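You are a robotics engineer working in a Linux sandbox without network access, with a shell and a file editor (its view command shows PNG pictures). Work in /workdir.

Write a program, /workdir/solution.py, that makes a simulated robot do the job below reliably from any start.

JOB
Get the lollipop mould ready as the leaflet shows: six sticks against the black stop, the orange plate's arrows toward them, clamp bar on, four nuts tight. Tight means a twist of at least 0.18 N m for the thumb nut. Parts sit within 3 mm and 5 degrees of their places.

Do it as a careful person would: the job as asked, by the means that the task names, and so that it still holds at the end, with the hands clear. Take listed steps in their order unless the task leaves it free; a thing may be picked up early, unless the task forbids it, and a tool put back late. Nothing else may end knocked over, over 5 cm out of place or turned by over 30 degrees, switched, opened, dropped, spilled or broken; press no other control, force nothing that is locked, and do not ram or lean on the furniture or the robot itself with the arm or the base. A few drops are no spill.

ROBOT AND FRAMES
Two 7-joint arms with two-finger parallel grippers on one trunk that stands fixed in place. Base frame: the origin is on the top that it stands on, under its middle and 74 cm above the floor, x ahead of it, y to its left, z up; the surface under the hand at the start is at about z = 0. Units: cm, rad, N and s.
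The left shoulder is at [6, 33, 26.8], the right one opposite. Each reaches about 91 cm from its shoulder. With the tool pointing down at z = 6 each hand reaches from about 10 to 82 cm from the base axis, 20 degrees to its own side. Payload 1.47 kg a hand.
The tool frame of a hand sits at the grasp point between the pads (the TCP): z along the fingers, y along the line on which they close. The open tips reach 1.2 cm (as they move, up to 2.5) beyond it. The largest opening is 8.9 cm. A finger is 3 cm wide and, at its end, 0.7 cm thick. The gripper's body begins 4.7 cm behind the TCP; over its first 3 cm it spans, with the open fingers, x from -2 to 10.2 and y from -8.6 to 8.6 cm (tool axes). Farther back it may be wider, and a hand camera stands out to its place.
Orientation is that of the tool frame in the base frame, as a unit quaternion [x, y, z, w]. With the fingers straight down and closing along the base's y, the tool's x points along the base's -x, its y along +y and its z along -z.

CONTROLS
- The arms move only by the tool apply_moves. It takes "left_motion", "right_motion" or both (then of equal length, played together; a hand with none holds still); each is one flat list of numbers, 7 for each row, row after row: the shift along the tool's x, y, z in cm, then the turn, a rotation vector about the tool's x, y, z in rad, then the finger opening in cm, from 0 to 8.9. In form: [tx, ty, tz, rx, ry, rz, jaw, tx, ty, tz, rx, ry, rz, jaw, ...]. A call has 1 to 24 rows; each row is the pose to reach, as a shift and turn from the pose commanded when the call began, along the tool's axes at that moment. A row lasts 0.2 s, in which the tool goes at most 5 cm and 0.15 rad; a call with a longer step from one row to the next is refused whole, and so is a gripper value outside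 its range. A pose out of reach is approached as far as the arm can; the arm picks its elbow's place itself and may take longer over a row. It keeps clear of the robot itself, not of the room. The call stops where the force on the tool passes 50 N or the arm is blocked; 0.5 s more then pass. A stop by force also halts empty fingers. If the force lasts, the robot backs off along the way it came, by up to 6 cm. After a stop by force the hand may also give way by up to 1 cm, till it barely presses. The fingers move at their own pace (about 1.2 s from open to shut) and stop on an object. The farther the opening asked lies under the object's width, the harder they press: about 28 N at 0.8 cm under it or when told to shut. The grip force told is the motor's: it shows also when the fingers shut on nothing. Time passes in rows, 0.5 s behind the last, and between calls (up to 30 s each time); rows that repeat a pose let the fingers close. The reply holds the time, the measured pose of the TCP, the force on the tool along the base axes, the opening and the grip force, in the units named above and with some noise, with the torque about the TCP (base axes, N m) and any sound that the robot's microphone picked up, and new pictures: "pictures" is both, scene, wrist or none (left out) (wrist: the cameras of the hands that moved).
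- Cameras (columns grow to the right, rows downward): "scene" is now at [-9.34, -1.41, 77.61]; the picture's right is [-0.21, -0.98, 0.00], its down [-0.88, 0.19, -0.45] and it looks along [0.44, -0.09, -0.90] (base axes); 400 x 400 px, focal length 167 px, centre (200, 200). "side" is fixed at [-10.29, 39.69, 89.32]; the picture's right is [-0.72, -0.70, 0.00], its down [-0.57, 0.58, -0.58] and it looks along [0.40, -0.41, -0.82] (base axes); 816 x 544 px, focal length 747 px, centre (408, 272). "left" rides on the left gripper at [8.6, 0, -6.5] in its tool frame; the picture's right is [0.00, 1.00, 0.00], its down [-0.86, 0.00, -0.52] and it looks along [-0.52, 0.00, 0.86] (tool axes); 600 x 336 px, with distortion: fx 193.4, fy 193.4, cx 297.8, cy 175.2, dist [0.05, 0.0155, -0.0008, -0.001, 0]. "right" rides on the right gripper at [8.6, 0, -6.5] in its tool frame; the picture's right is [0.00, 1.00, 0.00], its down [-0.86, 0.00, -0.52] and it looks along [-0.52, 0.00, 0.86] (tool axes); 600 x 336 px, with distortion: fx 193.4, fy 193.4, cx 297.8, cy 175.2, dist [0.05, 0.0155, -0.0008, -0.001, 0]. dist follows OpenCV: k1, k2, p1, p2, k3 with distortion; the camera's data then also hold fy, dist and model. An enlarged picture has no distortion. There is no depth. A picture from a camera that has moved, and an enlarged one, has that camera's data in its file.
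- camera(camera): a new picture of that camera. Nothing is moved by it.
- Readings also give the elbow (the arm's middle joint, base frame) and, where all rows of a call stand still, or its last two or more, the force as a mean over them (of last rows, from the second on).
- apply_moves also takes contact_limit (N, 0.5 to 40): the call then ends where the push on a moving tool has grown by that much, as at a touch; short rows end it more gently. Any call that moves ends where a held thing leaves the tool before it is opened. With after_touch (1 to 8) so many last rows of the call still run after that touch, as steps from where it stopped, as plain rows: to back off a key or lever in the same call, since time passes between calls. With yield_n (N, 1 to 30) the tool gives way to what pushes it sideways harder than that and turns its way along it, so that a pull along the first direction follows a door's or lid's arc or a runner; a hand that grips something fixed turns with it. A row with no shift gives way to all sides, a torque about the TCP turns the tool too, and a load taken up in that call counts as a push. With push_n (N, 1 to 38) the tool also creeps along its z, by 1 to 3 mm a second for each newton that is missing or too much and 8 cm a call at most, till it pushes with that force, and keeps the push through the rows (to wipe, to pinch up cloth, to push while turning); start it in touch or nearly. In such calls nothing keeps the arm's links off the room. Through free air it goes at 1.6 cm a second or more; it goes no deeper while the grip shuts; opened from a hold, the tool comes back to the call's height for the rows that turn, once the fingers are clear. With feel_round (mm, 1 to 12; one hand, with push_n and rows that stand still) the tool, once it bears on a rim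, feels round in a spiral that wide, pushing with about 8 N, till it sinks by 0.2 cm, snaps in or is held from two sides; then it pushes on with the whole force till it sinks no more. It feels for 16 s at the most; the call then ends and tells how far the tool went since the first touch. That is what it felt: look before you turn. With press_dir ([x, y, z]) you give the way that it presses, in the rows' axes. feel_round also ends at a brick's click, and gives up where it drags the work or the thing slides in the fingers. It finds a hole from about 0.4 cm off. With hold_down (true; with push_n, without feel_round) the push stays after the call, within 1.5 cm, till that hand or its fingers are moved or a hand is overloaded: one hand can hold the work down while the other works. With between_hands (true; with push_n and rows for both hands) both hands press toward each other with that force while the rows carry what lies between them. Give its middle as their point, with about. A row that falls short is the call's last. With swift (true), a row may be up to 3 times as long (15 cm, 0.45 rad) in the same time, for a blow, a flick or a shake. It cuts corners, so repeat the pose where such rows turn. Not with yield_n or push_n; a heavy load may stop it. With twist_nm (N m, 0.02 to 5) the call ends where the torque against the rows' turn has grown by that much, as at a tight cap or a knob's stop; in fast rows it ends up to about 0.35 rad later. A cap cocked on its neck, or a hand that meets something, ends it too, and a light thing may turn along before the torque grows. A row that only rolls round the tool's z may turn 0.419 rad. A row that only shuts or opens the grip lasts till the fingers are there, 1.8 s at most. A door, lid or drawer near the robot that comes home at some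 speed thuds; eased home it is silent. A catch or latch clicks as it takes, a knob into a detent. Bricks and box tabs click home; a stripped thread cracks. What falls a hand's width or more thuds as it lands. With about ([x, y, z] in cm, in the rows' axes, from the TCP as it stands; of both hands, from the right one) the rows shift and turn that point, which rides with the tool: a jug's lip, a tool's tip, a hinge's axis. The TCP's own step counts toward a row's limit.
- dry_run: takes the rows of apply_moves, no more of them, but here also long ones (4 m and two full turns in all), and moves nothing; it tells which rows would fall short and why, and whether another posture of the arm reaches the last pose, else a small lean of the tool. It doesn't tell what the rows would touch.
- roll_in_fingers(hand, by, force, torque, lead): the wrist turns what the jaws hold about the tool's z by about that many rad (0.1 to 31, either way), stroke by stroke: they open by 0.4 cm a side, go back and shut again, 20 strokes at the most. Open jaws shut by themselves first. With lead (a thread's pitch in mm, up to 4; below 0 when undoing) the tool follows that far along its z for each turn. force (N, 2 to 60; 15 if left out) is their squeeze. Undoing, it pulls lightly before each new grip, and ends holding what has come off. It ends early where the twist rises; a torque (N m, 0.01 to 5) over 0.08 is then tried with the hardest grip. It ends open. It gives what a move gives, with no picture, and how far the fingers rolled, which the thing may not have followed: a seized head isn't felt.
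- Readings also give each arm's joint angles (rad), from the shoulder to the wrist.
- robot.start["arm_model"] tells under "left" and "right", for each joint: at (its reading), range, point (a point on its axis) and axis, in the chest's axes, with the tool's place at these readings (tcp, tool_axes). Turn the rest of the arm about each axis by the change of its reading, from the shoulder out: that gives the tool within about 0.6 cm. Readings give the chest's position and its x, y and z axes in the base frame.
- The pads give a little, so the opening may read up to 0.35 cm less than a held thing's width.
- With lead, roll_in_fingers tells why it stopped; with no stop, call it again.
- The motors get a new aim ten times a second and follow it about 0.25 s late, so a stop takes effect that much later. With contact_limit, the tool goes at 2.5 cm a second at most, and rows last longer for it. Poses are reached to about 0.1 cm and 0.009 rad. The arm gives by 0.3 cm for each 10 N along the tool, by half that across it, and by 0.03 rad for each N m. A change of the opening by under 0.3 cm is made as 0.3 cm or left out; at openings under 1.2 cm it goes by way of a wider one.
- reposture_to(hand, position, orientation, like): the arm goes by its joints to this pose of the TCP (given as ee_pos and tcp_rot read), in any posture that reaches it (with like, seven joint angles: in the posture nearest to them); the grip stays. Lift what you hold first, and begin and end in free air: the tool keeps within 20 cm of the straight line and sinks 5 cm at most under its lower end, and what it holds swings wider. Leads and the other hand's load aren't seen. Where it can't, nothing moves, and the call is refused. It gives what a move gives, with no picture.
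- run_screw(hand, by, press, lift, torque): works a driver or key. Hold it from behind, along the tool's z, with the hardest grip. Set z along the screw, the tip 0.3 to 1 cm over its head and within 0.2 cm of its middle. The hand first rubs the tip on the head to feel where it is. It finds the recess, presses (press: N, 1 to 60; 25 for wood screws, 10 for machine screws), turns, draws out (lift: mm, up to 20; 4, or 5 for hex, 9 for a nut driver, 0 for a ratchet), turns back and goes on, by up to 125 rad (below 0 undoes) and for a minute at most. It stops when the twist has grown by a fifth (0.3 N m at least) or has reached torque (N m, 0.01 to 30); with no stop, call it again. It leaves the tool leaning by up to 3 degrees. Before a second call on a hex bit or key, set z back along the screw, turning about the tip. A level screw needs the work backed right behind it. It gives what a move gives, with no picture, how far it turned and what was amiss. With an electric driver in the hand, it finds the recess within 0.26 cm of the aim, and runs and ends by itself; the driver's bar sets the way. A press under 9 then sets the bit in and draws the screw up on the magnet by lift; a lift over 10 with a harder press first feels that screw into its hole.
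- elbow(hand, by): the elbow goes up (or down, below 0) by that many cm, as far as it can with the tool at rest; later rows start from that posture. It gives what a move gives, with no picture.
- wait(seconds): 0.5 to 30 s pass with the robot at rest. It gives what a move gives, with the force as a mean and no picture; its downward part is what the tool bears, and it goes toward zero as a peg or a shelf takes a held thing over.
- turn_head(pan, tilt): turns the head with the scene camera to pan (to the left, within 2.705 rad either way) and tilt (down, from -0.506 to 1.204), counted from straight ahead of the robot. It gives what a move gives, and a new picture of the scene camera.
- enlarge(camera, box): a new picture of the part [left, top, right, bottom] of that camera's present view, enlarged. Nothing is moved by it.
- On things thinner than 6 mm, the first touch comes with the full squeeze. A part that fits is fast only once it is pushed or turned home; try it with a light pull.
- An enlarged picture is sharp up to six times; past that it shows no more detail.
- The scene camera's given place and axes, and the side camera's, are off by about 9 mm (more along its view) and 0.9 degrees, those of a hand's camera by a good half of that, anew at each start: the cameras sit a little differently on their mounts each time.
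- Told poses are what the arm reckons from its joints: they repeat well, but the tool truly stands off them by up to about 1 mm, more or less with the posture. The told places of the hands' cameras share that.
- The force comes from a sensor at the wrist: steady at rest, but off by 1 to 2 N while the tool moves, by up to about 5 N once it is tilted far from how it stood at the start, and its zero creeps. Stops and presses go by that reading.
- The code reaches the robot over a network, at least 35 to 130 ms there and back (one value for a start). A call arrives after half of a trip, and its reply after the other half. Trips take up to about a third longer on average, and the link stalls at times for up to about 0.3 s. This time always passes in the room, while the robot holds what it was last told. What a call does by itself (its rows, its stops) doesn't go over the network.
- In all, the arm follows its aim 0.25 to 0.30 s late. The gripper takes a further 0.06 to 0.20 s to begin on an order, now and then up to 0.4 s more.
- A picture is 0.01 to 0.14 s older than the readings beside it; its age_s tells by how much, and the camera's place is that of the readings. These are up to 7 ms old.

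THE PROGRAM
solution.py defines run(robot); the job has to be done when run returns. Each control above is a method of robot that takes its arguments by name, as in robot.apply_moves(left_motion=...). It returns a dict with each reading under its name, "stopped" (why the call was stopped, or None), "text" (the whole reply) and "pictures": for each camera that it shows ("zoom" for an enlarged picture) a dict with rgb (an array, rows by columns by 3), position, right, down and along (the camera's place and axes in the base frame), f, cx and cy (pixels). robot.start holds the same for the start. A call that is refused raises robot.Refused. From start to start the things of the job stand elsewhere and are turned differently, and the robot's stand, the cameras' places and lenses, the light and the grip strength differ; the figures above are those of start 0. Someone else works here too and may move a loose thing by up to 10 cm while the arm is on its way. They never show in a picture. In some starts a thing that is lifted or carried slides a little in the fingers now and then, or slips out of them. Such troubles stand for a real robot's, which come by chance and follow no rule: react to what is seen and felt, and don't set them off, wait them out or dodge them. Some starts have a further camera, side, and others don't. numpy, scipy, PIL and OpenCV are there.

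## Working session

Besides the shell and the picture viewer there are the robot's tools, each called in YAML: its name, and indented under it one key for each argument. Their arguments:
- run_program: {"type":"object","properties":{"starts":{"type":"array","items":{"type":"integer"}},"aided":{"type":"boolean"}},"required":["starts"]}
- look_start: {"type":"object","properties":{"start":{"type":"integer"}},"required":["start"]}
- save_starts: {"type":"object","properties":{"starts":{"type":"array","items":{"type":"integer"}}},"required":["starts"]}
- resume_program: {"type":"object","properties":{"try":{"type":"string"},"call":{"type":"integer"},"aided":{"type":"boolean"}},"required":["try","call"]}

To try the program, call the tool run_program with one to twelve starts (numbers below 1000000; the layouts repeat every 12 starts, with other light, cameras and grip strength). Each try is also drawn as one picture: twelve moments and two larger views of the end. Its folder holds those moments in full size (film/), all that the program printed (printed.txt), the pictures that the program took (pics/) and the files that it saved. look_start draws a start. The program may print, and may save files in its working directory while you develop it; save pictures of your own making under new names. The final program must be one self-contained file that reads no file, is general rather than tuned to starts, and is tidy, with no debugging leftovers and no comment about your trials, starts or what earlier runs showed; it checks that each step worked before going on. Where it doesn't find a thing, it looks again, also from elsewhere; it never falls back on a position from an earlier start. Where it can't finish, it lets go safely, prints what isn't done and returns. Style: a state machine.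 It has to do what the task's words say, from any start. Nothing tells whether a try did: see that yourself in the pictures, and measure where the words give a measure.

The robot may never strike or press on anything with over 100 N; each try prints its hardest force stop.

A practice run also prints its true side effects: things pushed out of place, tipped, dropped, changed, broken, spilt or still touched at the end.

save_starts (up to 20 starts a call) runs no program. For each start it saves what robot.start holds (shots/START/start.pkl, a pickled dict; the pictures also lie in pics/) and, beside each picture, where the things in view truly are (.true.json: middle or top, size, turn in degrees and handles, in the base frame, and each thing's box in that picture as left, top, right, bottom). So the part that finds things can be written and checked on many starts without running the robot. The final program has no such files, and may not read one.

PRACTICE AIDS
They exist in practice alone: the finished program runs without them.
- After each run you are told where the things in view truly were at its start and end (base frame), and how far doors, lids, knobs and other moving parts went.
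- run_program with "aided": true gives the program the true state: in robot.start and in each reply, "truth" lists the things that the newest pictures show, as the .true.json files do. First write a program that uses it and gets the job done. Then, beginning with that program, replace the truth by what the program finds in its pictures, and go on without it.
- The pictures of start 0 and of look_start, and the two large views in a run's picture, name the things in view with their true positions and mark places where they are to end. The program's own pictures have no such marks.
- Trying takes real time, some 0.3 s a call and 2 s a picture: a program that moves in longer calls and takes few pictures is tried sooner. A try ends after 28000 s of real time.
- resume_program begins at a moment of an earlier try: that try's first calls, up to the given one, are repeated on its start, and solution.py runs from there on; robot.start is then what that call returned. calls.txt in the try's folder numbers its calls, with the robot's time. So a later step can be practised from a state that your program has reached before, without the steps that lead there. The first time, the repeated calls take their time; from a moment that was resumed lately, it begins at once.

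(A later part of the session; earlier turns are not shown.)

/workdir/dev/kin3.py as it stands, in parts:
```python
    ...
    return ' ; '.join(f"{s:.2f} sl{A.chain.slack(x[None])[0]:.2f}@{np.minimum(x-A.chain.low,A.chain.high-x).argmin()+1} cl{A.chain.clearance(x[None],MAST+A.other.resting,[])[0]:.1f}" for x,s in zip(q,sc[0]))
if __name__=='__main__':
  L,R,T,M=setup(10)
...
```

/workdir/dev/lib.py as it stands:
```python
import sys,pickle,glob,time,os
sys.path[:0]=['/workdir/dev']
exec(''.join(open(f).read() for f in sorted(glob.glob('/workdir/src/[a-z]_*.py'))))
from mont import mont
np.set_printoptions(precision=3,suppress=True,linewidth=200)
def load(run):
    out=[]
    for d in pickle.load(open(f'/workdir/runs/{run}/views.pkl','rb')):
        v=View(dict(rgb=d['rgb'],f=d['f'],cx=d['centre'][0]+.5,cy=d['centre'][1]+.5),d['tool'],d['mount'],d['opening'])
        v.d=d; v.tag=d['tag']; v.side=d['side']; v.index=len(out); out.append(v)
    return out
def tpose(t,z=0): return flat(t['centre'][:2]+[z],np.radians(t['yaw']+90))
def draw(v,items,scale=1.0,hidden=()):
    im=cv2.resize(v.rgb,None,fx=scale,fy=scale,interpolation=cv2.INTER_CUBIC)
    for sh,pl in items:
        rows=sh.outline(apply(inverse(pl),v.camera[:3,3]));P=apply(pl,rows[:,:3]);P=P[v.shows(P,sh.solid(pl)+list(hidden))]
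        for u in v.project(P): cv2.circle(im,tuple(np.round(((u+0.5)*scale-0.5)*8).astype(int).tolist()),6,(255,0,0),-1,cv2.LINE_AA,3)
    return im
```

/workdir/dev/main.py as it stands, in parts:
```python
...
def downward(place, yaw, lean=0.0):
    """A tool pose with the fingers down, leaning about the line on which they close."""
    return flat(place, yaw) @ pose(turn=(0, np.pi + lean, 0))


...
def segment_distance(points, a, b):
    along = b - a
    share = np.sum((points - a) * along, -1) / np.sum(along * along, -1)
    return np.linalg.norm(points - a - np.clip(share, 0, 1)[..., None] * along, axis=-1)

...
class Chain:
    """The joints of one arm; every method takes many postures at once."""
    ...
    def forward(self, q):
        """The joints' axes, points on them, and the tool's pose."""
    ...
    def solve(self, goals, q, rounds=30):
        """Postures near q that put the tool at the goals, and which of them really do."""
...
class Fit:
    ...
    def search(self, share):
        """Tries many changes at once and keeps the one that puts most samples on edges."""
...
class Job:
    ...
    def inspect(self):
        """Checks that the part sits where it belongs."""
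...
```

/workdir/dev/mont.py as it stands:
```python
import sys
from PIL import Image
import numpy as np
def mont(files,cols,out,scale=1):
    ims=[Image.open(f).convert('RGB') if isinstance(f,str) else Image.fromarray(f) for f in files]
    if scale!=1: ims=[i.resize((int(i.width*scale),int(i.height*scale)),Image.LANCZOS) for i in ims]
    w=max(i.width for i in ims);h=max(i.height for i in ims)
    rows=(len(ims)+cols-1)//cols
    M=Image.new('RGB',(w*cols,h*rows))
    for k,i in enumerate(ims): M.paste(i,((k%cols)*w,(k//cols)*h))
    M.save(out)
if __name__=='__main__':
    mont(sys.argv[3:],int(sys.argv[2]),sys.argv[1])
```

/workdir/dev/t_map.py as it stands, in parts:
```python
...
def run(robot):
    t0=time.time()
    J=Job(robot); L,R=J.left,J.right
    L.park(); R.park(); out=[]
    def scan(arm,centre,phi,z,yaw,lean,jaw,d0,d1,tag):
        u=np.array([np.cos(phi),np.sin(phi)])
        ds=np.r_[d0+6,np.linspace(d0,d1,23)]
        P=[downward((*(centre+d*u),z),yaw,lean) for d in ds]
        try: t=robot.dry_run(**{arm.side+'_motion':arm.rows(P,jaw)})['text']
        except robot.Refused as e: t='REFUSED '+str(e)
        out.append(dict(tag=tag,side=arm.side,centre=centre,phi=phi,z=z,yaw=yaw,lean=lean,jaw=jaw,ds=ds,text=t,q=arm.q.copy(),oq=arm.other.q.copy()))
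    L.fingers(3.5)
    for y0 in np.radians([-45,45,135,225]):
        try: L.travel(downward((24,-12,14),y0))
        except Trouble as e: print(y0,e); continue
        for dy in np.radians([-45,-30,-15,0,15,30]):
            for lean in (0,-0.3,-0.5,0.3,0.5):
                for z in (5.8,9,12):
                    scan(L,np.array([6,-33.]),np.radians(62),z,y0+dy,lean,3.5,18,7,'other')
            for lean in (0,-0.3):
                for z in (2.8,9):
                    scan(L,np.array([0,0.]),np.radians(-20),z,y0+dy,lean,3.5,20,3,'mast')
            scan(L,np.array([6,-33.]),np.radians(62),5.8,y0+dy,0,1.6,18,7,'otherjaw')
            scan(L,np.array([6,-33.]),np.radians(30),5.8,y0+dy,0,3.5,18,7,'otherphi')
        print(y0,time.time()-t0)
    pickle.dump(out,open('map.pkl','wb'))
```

```bash
cd /workdir/dev; cat > map1.py <<'E'
from lib import *
import re,collections
D=pickle.load(open('/workdir/runs/015_start27/map.pkl','rb'))
def parse(d):
    t=d['text']
    if 'short' not in t: return None,'ok'
    m=re.search(r'\(row (\d+): ([^;]*); short by ([\d.]+) cm',t)
    if not m: return -1,t
    r=int(m[1]); return d['ds'][r-1]+min(float(m[3]),0.8)*(r>1),m[2].replace('the arm would meet the ','')
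if __name__=='__main__':
  print(collections.Counter(parse(d)[1] for d in D))
  for tag in ('other','mast','otherjaw','otherphi'):
    keys=sorted({(d['lean'],d['z']) for d in D if d['tag']==tag})
    yaws=sorted({round(np.degrees(d['yaw'])) for d in D})
    print(tag,'        ',' '.join(f'{y:5d}' for y in yaws))
    for k in keys:
        row={round(np.degrees(d['yaw'])):parse(d) for d in D if d['tag']==tag and (d['lean'],d['z'])==k}
        print(f'{k[0]:4.1f} {k[1]:4.1f}    ',' '.join((f'{row[y][0]:4.1f}{row[y][1][0]}' if row[y][0] is not None else '  ok ') for y in yaws))
E
python3 map1.py
```

```text
Counter({"robot's body": 304, 'other arm': 200})
other            -90   -75   -60   -45   -30   -15     0    15    30    45    60    75    90   105   120   135   150   165   180   195   210   225   240   255
-0.5  5.8     10.4r 10.8r 10.9r 11.5r 12.7r 13.4r 13.9r 15.9o 18.8o 18.8o 18.8o 18.8o 18.8o 18.8o 16.2o 13.9r 13.6r 12.4r 11.1r 10.9r 10.9r 10.6r 10.1r  9.9r
-0.5  9.0     10.4r 10.8r 10.9r 11.5r 12.7r 13.3r 13.7o 15.9o 18.8o 18.8o 18.8o 18.8o 18.8o 18.8o 16.1o 13.7o 13.2r 12.3r 10.9r 10.9r 10.9r 10.6r 10.1r  9.9r
-0.5 12.0      9.4r  9.7r  9.8r 11.5r 12.7r 13.3r 13.7o 15.5o 18.0o 18.8o 18.8o 18.8o 18.8o 18.8o 17.0o 13.8o 13.2r 12.3r 10.6r  9.8r  9.8r  9.5r  8.9r  8.9r
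-0.3  5.8     10.1r 10.6r 10.7r 12.1r 12.8r 13.3r 13.3r 14.9o 16.4o 18.5r 18.8r 18.8r 17.0r 15.3o 13.9o 13.4r 13.2r 12.7r 11.4r 10.7r 10.6r 10.3r  9.8r  9.5r
-0.3  9.0     10.2o 10.6r 10.8r 12.1r 12.8r 13.3r 13.3o 14.4o 15.6o 18.5r 18.8r 18.8r 17.4o 16.6o 15.1o 13.4o 13.2r 12.7r 11.4r 10.7r 10.6o 10.3o  9.8o 10.0o
-0.3 12.0      9.9o  9.7o 10.5o 12.1r 13.1r 13.3r 13.3o 13.9o 15.4o 18.6r 18.8o 18.8o 18.4o 17.4o 15.8o 14.0o 13.2r 12.6r 11.4r  9.6o  9.9o  9.8o  9.4o  9.7o
 0.0  5.8     12.2r 11.4r 11.8r 12.7r 13.2r 13.2r 12.5r 11.6r 14.8r 16.7r 17.3r 17.3r 15.8r 12.3r 11.8r 12.7r 13.2r 13.2r 12.5r 11.4r 12.0r 12.4r 12.3r 12.4o
 0.0  9.0     12.4o 11.5o 11.8o 12.7r 13.2r 13.2r 12.5o 11.7r 14.4r 17.1o 17.6o 17.4o 15.4r 12.3r 12.1r 12.7o 13.2r 13.2r 12.5r 11.2o 12.3o 12.7o 12.5o 12.7o
 0.0 12.0     12.4o 11.4o 11.8o 12.9r 13.2r 13.1r 12.4o 11.9o 14.4o 17.2o 17.7o 17.5o 15.3o 11.7o 12.4o 12.9r 13.2r 13.1r 12.4o 11.3o 12.3o 12.6o 12.4o 12.6o
 0.3  5.8     16.4o 15.3o 13.8o 13.4r 13.3r 12.8r 11.4r 11.0r 12.9r 14.3o 14.4r 14.4r 13.6r 11.9r 10.7r 12.1r 12.8r 13.3r 13.5o 14.9o 16.3o 17.3o 17.4o 16.8o
 0.3  9.0     17.4o 16.7o 15.1o 13.4o 13.2r 12.7r 11.4r 10.9o 13.3o 14.6o 14.7o 14.7o 13.7o 11.4o 10.7r 12.1r 12.8r 13.3r 13.9o 14.4o 15.6o 16.4o 16.5o 17.3o
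 0.3 12.0     18.4o 17.4o 15.8o 13.9o 13.3r 12.6r 11.4o 10.9o 12.8o 13.9o 13.9o 14.0o 13.1o 12.0o 10.9o 12.1o 13.0r 13.3r 14.3o 14.6o 15.4o 16.6o 17.1o 18.3o
 0.5  5.8     18.8o 18.8o 16.2o 13.9r 13.6r 12.4r 11.1r 10.9o 11.9o 12.4o 12.3o 12.4o 12.1r 10.9r 10.9r 11.5r 12.7r 13.5r 13.9o 16.0o 18.8o 18.8o 18.8o 18.8o
 0.5  9.0     18.8o 18.8o 16.0o 13.8r 13.2r 12.3r 10.9r 10.9o 11.8o 12.4o 12.3o 12.4o 12.0o 11.0o 10.9r 11.5r 12.7r 13.3r 13.9o 15.8o 18.8o 18.8o 18.8o 18.8o
 0.5 12.0     18.8o 18.8o 17.0o 13.8o 13.3r 12.2r 10.6r 11.0o 11.8o 11.9o 11.9o 11.7o 11.2o 10.7o 10.1o 11.5r 12.7r 13.3r 14.7o 16.7o 18.0o 18.8o 18.8o 18.8o
mast            -90   -75   -60   -45   -30   -15     0    15    30    45    60    75    90   105   120   135   150   165   180   195   210   225   240   255
-0.3  2.8     10.4r  9.8r  9.8r 10.8r 16.1r 16.2r 13.1r  9.6r 10.0r 10.0r 10.0r  9.7r  8.4r  8.3r  8.0r  7.6r  6.9r  6.8r  7.4r  7.7r  8.2r  8.4r  9.2r 10.0r
-0.3  9.0      8.2r  6.9r  6.9r  6.7r 13.1r 13.8r  9.2r  6.8r  6.9r  7.6r  8.1r  7.5r  6.7r  6.6r  6.5r  6.1r  5.3r  5.2r  5.9r  6.1r  6.6r  6.7r  6.6r  7.7r
 0.0  2.8      9.2r  8.9r  8.3r 10.4r 12.8r 12.9r 11.5r  8.0r  8.4r  9.0r 10.0r 10.0r  9.2r  8.9r  8.3r  7.7r  7.4r  7.3r  7.5r  8.0r  8.4r  9.0r 10.0r 10.0r
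 0.0  9.0      6.9r  6.1r  6.0r  5.3r 10.5r 10.8r  9.2r  5.8r  6.1r  6.5r  7.6r  7.7r  6.9r  6.1r  6.0r  5.3r  5.9r  5.7r  5.9r  5.8r  6.1r  6.5r  7.6r  7.7r
otherjaw            -90   -75   -60   -45   -30   -15     0    15    30    45    60    75    90   105   120   135   150   165   180   195   210   225   240   255
 0.0  5.8     12.2r 11.4r 11.8r 12.7r 13.2r 13.2r 12.5r 11.6r 14.8r 16.7r 17.3r 17.3r 15.8r 12.3r 11.8r 12.7r 13.2r 13.2r 12.5r 11.4r 12.0r 12.4r 12.3r 12.4o
otherphi            -90   -75   -60   -45   -30   -15     0    15    30    45    60    75    90   105   120   135   150   165   180   195   210   225   240   255
 0.0  5.8     12.1o 13.3r 13.8r 13.7r 12.8r 12.1o 14.3r 17.3r 17.8r 17.7r 15.9r 12.1o 12.3o 13.3r 13.7r 13.7r 12.8r 12.1o 12.1o 12.7o 12.5o 12.6o 12.5o 12.1o
```

```bash
cd /workdir/dev; cat > map2.py <<'E'
from lib import *
from map1 import D,parse
rows=[(d,parse(d)[0]) for d in D if parse(d)[0]<d['ds'][1]+0.7]
T=np.array([downward((*(d['centre']+b*np.array([np.cos(d['phi']),np.sin(d['phi'])])),d['z']),d['yaw'],d['lean']) for d,b in rows])
ism=np.array([d['tag']=='mast' for d,b in rows])
def model(x):
    f,s1,s2,bk,c1,c2,w1,w2,ft,m1,m2=np.split(x,[2,6,10,13,16,19,21,23,25,28])
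    B=[[0,0,*f],s1,s1*(1,-1,1,1),s2,s2*(1,-1,1,1),[bk[0],0,*bk[1:]],[c1[0],0,*c1[1:]],[c2[0],0,*c2[1:]],[0,0,*w1],[0,0,*w2]]
    col=[((6,-33,0),(6,-33,26.8),6.0),((6,-33,0),(6,-33,ft[0]),ft[1])]
    mast=[((m1[0],0,0),(m1[0],0,m1[1]),m1[2]),((m2[0],0,10),(m2[0]-11,0,78),m2[1])]
    return np.array(B,float),col,mast
def gaps(B,caps):
    P=np.einsum('nij,kj->nki',T[:,:3,:3],B[:,:3])+T[:,None,:3,3]
    return np.concatenate([segment_distance(P,np.array(a,float),np.array(b,float))-r-B[:,3] for a,b,r in caps],1)
def res(x):
    B,col,mast=model(x)
    return np.r_[np.where(ism,gaps(B,mast).min(1),gaps(B,col).min(1)),0.02*(x-x0)]
x0=np.array([-1,3, 0,3.5,-4,3.5, 0,3,-8,4, -2,-13,4.3, 8.6,-7.4,2.9, 6,-11,3, -19,5,-25,5.5, 3,6.5, 0,3,5,0,2.5.__float__()])
best=None
rng=np.random.default_rng(0)
for k in range(25):
    r=least_squares(res,x0+(k>0)*rng.normal(0,0.7,len(x0)),loss='soft_l1',f_scale=0.3,max_nfev=60)
    if best is None or r.cost<best.cost: best=r; print(k,r.cost,np.std(r.fun),r.fun.min(),r.fun.max())
B,col,mast=model(best.x); print(B.round(1),col,mast)
e=best.fun[:len(rows)]
for i in np.argsort(-np.abs(e))[:12]: d=rows[i][0]; print(d['tag'],round(np.degrees(d['yaw'])),d['lean'],d['z'],round(rows[i][1],1),e[i].round(2))
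G=gaps(B,col)[~ism]; print(np.bincount(G.argmin(1))); print(np.bincount(gaps(B,mast)[ism].argmin(1)))
E
python3 map2.py
```

```text
0 22.79168067937972 0.44051059059432623 -1.4301219178857743 2.5680499232229694
6 21.7265041478928 0.43171917352002526 -1.4847634094012125 2.5495371871953942
12 21.475021174892532 0.4445448304016623 -1.5620646323130236 2.444498382622709
20 21.427574439408712 0.42495630381944055 -1.4967195617593738 2.402113774429777
[[  0.    0.   -0.4   4.1]
 [ -0.   -4.4  -4.7   2.8]
 [ -0.    4.4  -4.7   2.8]
 [ -0.   12.2 -17.1  -4.6]
 [ -0.  -12.2 -17.1  -4.6]
 [ -2.8   0.  -12.9   3.9]
 [  9.3   0.   -8.7   2.5]
 [  2.7   0.  -10.2   3.9]
 [  0.    0.  -18.6   5.8]
 [  0.    0.  -21.2   5. ]] [((6, -33, 0), (6, -33, 26.8), 6.0), ((6, -33, 0), (6, -33, np.float64(-2.598281768897901e-05)), np.float64(8.216962513022654))] [((np.float64(-0.4380306765711972), 0, 0), (np.float64(-0.4380306765711972), 0, np.float64(4.46928739988921)), np.float64(3.974204105785415)), ((np.float64(-0.201797428067821), 0, 10), (np.float64(-11.20179742806782), 0, 78), np.float64(1.1229325502856873))]
other -75 0.3 12 17.4 2.4
other 105 -0.3 12 17.4 2.4
other -90 0.3 12 18.4 2.3
other -60 0.3 12 15.8 2.22
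other 120 -0.3 12 15.8 2.22
other 255 0.3 12 18.3 1.53
mast 15 -0.3 9 6.8 -1.5
mast -45 -0.3 9 6.7 -1.44
other -75 0.3 9 16.7 1.42
other 90 -0.3 12 18.4 1.41
other 105 -0.3 9 16.6 1.32
other -60 0.3 9 15.1 1.24
[26 70 70 13  9 27 80  0 57  0 16]
[33 13 13  0  0  0  4  0  0  0  0  9  9  0  0  0  9  0  6]
```

```bash
cd /workdir/dev; cat > map2.py <<'E'
from lib import *
from map1 import D,parse
rows=[(d,parse(d)[0]) for d in D if parse(d)[0]<d['ds'][1]+0.45]
T=np.array([downward((*(d['centre']+b*np.array([np.cos(d['phi']),np.sin(d['phi'])])),d['z']),d['yaw'],d['lean']) for d,b in rows])
ism=np.array([d['tag']=='mast' for d,b in rows])
st=pickle.load(open('/workdir/shots/3/start.pkl','rb'))
CL,CR=(Chain(st['arm_model'][h],np.array(st['chest position'])) for h in('left','right'))
q,ok=CL.solve(T,np.array([d['q'] for d,b in rows])); print(ok.mean())
ax,pts,_=CL.forward(q); oax,opts,_=CR.forward(rows[0][0]['oq'][None]); print(opts[0],oax[0], pts[0],T[0])
def model(x):
    f,s1,bk,c1,c2,w1,w2,ft,m1,m2,sh,wr=np.split(x,[2,5,8,11,14,16,18,19,21,22,25])
    B=[[0,0,*f],[0,*s1],[0,-s1[0],*s1[1:]],[bk[0],0,*bk[1:]],[c1[0],0,*c1[1:]],[c2[0],0,*c2[1:]],[0,0,*w1],[0,0,*w2]]
    S=CR.shoulder
    col=[((6,-33,0),(6,-33,26.8),6.0),((6,-33,0),(6,-33,0.01),ft[0]),(S,S+8*CR.sense*oax[0,1],sh[0]),(S,opts[0,2],sh[1]),((6,-33,sh[2]),S,sh[1])]
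    mast=[((0,0,0),(0,0,m1[0]),m1[1]),((0,0,10),(-11,0,78),m2[0])]
    return np.array(B,float),col,mast,wr
def gaps(B,caps,wr):
    P=np.einsum('nij,kj->nki',T[:,:3,:3],B[:,:3])+T[:,None,:3,3]
    P=np.concatenate([P,pts[:,4:5]],1); R=np.r_[B[:,3],wr]
    return np.concatenate([segment_distance(P,np.array(a,float),np.array(b,float))-r-R for a,b,r in caps],1)
def res(x):
    B,col,mast,wr=model(x)
    e=np.where(ism,gaps(B,mast,wr).min(1),gaps(B,col,wr).min(1))
    return np.r_[np.where(e>0,2*e,e),0.1*(x-x0)]
x0=np.array([-0.5,4, 4.4,-4.7,2.8, -2.8,-13,4, 9,-8,2.5, 3,-10,4, -18.6,5.5,-25,5., 8, 4.5,4, 1.2, 6,6.5,24, 5])
best=None
rng=np.random.default_rng(0)
for k in range(20):
    r=least_squares(res,x0+(k>0)*rng.normal(0,0.7,len(x0)),loss='soft_l1',f_scale=0.5,max_nfev=60)
    if best is None or r.cost<best.cost: best=r; print(k,r.cost,np.std(r.fun),r.fun.min(),r.fun.max()/2)
B,col,mast,wr=model(best.x); print(B.round(1),best.x.round(1))
e=best.fun[:len(rows)]
for i in np.argsort(-e)[:10]: d=rows[i][0]; print(d['tag'],round(np.degrees(d['yaw'])),d['lean'],d['z'],round(rows[i][1],1),(e[i]/2).round(2))
G=gaps(B,col,wr)[~ism]; print(np.bincount(G.argmin(1),minlength=45).reshape(-1,9)); print(np.bincount(gaps(B,mast,wr)[ism].argmin(1),minlength=18).reshape(-1,9))
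E
python3 map2.py
```

```text
1.0
[[  6.01  -33.     26.8  ]
 [  6.01  -33.     26.8  ]
 [  5.901 -33.246  56.105]
 [  9.524 -37.037  56.087]
 [ 31.355 -59.692  40.482]
 [ 31.355 -59.692  40.482]
 [ 36.998 -65.292  31.074]] [[ 0.     0.     1.   ]
 [ 0.919 -0.394  0.   ]
 [-0.004 -0.008  1.   ]
 [ 0.723  0.691  0.008]
 [ 0.54  -0.557 -0.631]
 [ 0.747  0.663  0.053]
 [ 0.063  0.009 -0.998]] [[  6.01   33.     26.8  ]
 [  6.01   33.     26.8  ]
 [ 19.144  20.184  49.644]
 [ 18.578  15.5    47.342]
 [ 13.948 -14.961  30.479]
 [ 13.948 -14.961  30.479]
 [ 11.726 -22.221  20.782]] [[ -0.      1.      0.     11.728]
 [  1.      0.     -0.    -22.228]
 [ -0.      0.     -1.      5.8  ]
 [  0.      0.      0.      1.   ]]
0 48.801208741557204 0.6191618044077656 -1.608522236579133 1.786203101917624
1 47.01057087648498 0.5700785475905126 -1.9021462618599765 1.5040467421207797
[[  0.    0.   -0.7   4.5]
 [  0.    4.5  -4.6   2.8]
 [  0.   -4.5  -4.6   2.8]
 [ -1.3   0.  -16.7   5.2]
 [  9.1   0.   -8.6   2.7]
 [  2.7   0.   -9.8   4. ]
 [  0.    0.  -15.7   6.1]
 [  0.    0.  -23.8   3.7]] [ -0.7   4.5   4.5  -4.6   2.8  -1.3 -16.7   5.2   9.1  -8.6   2.7   2.7  -9.8   4.  -15.7   6.1 -23.8   3.7   8.2   4.5   3.6   1.    6.1   5.9  24.1   4.8]
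other 105 -0.3 12 17.4 1.5
other -90 0.3 12 18.4 1.33
other 90 -0.3 12 18.4 1.27
other -75 0.3 12 17.4 1.16
other 105 -0.3 9 16.6 1.01
other 180 0.5 12 14.7 0.84
mast -45 0 2.8 10.4 0.81
other 255 0.3 12 18.3 0.8
other 120 -0.3 12 15.8 0.77
other -60 0.3 12 15.8 0.72
[[29 62 64 20 72  0 17  0  0]
 [18  0  0  0  0  0  0  0  0]
 [ 0  0  0 36  6  0 35  6  0]
 [ 0  0  0  0  0  0  0  0  0]
 [ 0  0  0  0  0  0  0  0  0]]
[[39 11 12  0  4  0  0  0  0]
 [ 0  7  8  0  9  0  6  0  0]]
```

```bash
cd /workdir/dev; cat ed.py; cp -r ../src ../src_v1; python3 - <<'E'
from ed import *
f='../src/b_kinematics.py'
import inspect
print(inspect.getsource(sub))
E
grep -n "plate:carry" -A32 ../runs/014_start24/trace.txt | grep -v "dry_r\|enlar" | sed 's/ q\[[^]]*\]//' | cut -c1-170 | head -40
```

```text
def sub(f,a,b):
    f='/workdir/src/'+f if '/' not in f else f
    s=open(f).read(); assert s.count(a)==1,(f,a,s.count(a)); open(f,'w').write(s.replace(a,b))
def between(f,a,b,new):
    f='/workdir/src/'+f if '/' not in f else f
    s=open(f).read(); assert s.count(a)==1,(f,a,s.count(a)); i=s.index(a); j=s.index(b,i+1) if b else len(s); open(f,'w').write(s[:i]+new+s[j:])
def sub(f,a,b):
    f='/workdir/src/'+f if '/' not in f else f
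    s=open(f).read(); assert s.count(a)==1,(f,a,s.count(a)); open(f,'w').write(s.replace(a,b))

398:== orange plate:carry t=342 call=295
400-297 344.7 apply R9 [29.43,-8.82,8.4] y88.5 l0.01 w5.61 g21.6 F[0.3,0.0,-1.0] T[0.01,0.06,0.01] 
401-== orange plate:track_mould t=345 call=297
403-   # fit assembly [61] sup 0.87 [18.6, -8.57, -0.02] y-1.5 p0.001 r-0.001 d [-0.4, 0.3, 0.1, 1.0, 1.3, -0.3]
404-   # fit assembly [61] sup 0.87 [18.6, -8.57, -0.02] y-1.5 p0.001 r-0.001 d [-0.4, 0.3, 0.1, 0.9, 1.3, -0.3]
405-   # grip [-0.02, -0.0, 2.43] true ([-0.22, 0.01, 2.41], -91.0)
406-== orange plate:lower t=346 call=299
407-== orange plate:measure_grip t=346 call=299
409-   # fit orange plate [62] sup 0.95 [29.52, -8.99, 5.98] y-1.4 p-0.010 r-0.002 d [1.1, 1.1, 0.0, 0.0, -0.0, -0.3]
410-   # part in tool [-0.13, -0.11, 2.43] y90.0 p0.000 r0.000 true ([-0.32, 0.01, 2.41], -91.0)
411-301 347.2 apply R3 [22.36,-8.82,6.87] y88.5 l0.00 w5.61 g21.3 F[0.1,-0.2,-1.1] T[0.01,0.01,0.02] 
412-302 349.2 apply R15 [22.36,-8.72,5.82] y88.5 l-0.00 w5.61 g20.8 F[0.7,1.0,-1.3] T[0.03,0.01,0.02] stopped in row 7 (right hand): the force on the tool changed by as m
413-   # TROUBLE lower it came to rest 14 mm too high
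414-== orange plate:recover t=349 call=302
415:== orange plate:carry t=349 call=302
416-303 350.0 apply R1 [22.36,-8.81,8.66] y88.5 l-0.00 w5.61 g20.8 F[0.1,0.1,-1.3] T[-0.02,0.03,0.01] 
418-305 351.0 apply R2 [29.38,-9.06,8.63] y88.5 l0.01 w5.61 g21.1 F[0.1,0.2,-1.1] T[-0.03,0.01,0.02] 
419-== orange plate:track_mould t=351 call=305
421-   # fit assembly [63] sup 0.87 [18.62, -8.59, -0.02] y-1.5 p0.000 r-0.002 d [0.2, -0.3, 0.0, 0.3, 1.6, 0.2]
422-   # fit assembly [63] sup 0.87 [18.62, -8.59, -0.02] y-1.5 p0.000 r-0.002 d [0.2, -0.2, 0.0, 0.2, 1.6, 0.3]
423-   # grip [-0.13, -0.11, 2.43] true ([-0.28, -0.02, 2.45], -91.0)
424-== orange plate:lower t=352 call=307
425-== orange plate:measure_grip t=352 call=307
427-   # fit orange plate [64] sup 0.96 [29.5, -9.14, 6.22] y-1.5 p-0.008 r-0.000 d [0.0, 0.1, -0.0, 0.0, -0.0, -0.3]
428-   # part in tool [-0.14, -0.12, 2.43] y90.0 p0.000 r-0.000 true ([-0.28, -0.02, 2.45], -91.0)
429-309 353.6 apply R3 [22.37,-8.71,7.05] y88.5 l0.00 w5.61 g21.5 F[0.1,0.1,-1.0] T[-0.03,0.03,0.02] 
430-310 357.3 apply R15 [22.4,-8.69,4.43] y88.5 l0.01 w5.61 g21.3 F[0.2,0.2,0.2] T[-0.03,0.06,0.0] stopped in row 15 (right hand): the force on the tool changed by as muc
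431-== orange plate:release t=357 call=310
432-311 358.3 apply R1 [22.4,-8.7,4.42] y88.5 l0.01 w6.47 g0.2 F[0.1,0.0,0.3] T[0.0,0.02,0.02] 
433-312 359.2 apply R2 [22.38,-8.73,12.01] y88.5 l0.00 w6.47 g0.0 F[0.3,0.0,0.2] T[0.0,0.05,0.02] 
434-== orange plate:inspect t=359 call=312
436-315 361.3 apply R2 [17.42,-8.65,11.95] y88.5 l0.01 w6.47 g0.0 F[0.4,-0.1,0.2] T[0.01,0.06,0.02] 
438-   # fit orange plate [65, 66] sup 0.99 [22.49, -8.74, 2.01] y-1.5 p0.000 r0.000 d [-0.3, -0.5, 0.3, 0.0, -0.0, 0.7]
439-   # true ([-0.12, 0.09, 0.02], -91.0)
440-== orange plate:next_step t=362 call=317
441-== clamp bar:find t=362 call=317
442-== clamp bar:survey t=362 call=317
443-318 363.8 apply R1 [17.44,-8.62,11.96] y88.5 l0.01 w8.88 g0.0 F[0.2,0.0,0.2] T[0.01,0.04,0.02] 
444-319 370.0 repos R0 [30.03,-41.99,27.02] y-28.8 l0.40 w8.88 g0.1 F[0.2,0.2,0.2] T[-0.03,0.02,0.04] 
447-323 372.3 apply R2 [23.92,-36.04,26.91] y-28.7 l0.40 w8.88 g0.1 F[0.4,-0.2,0.0] T[0.04,0.07,0.02] 
```

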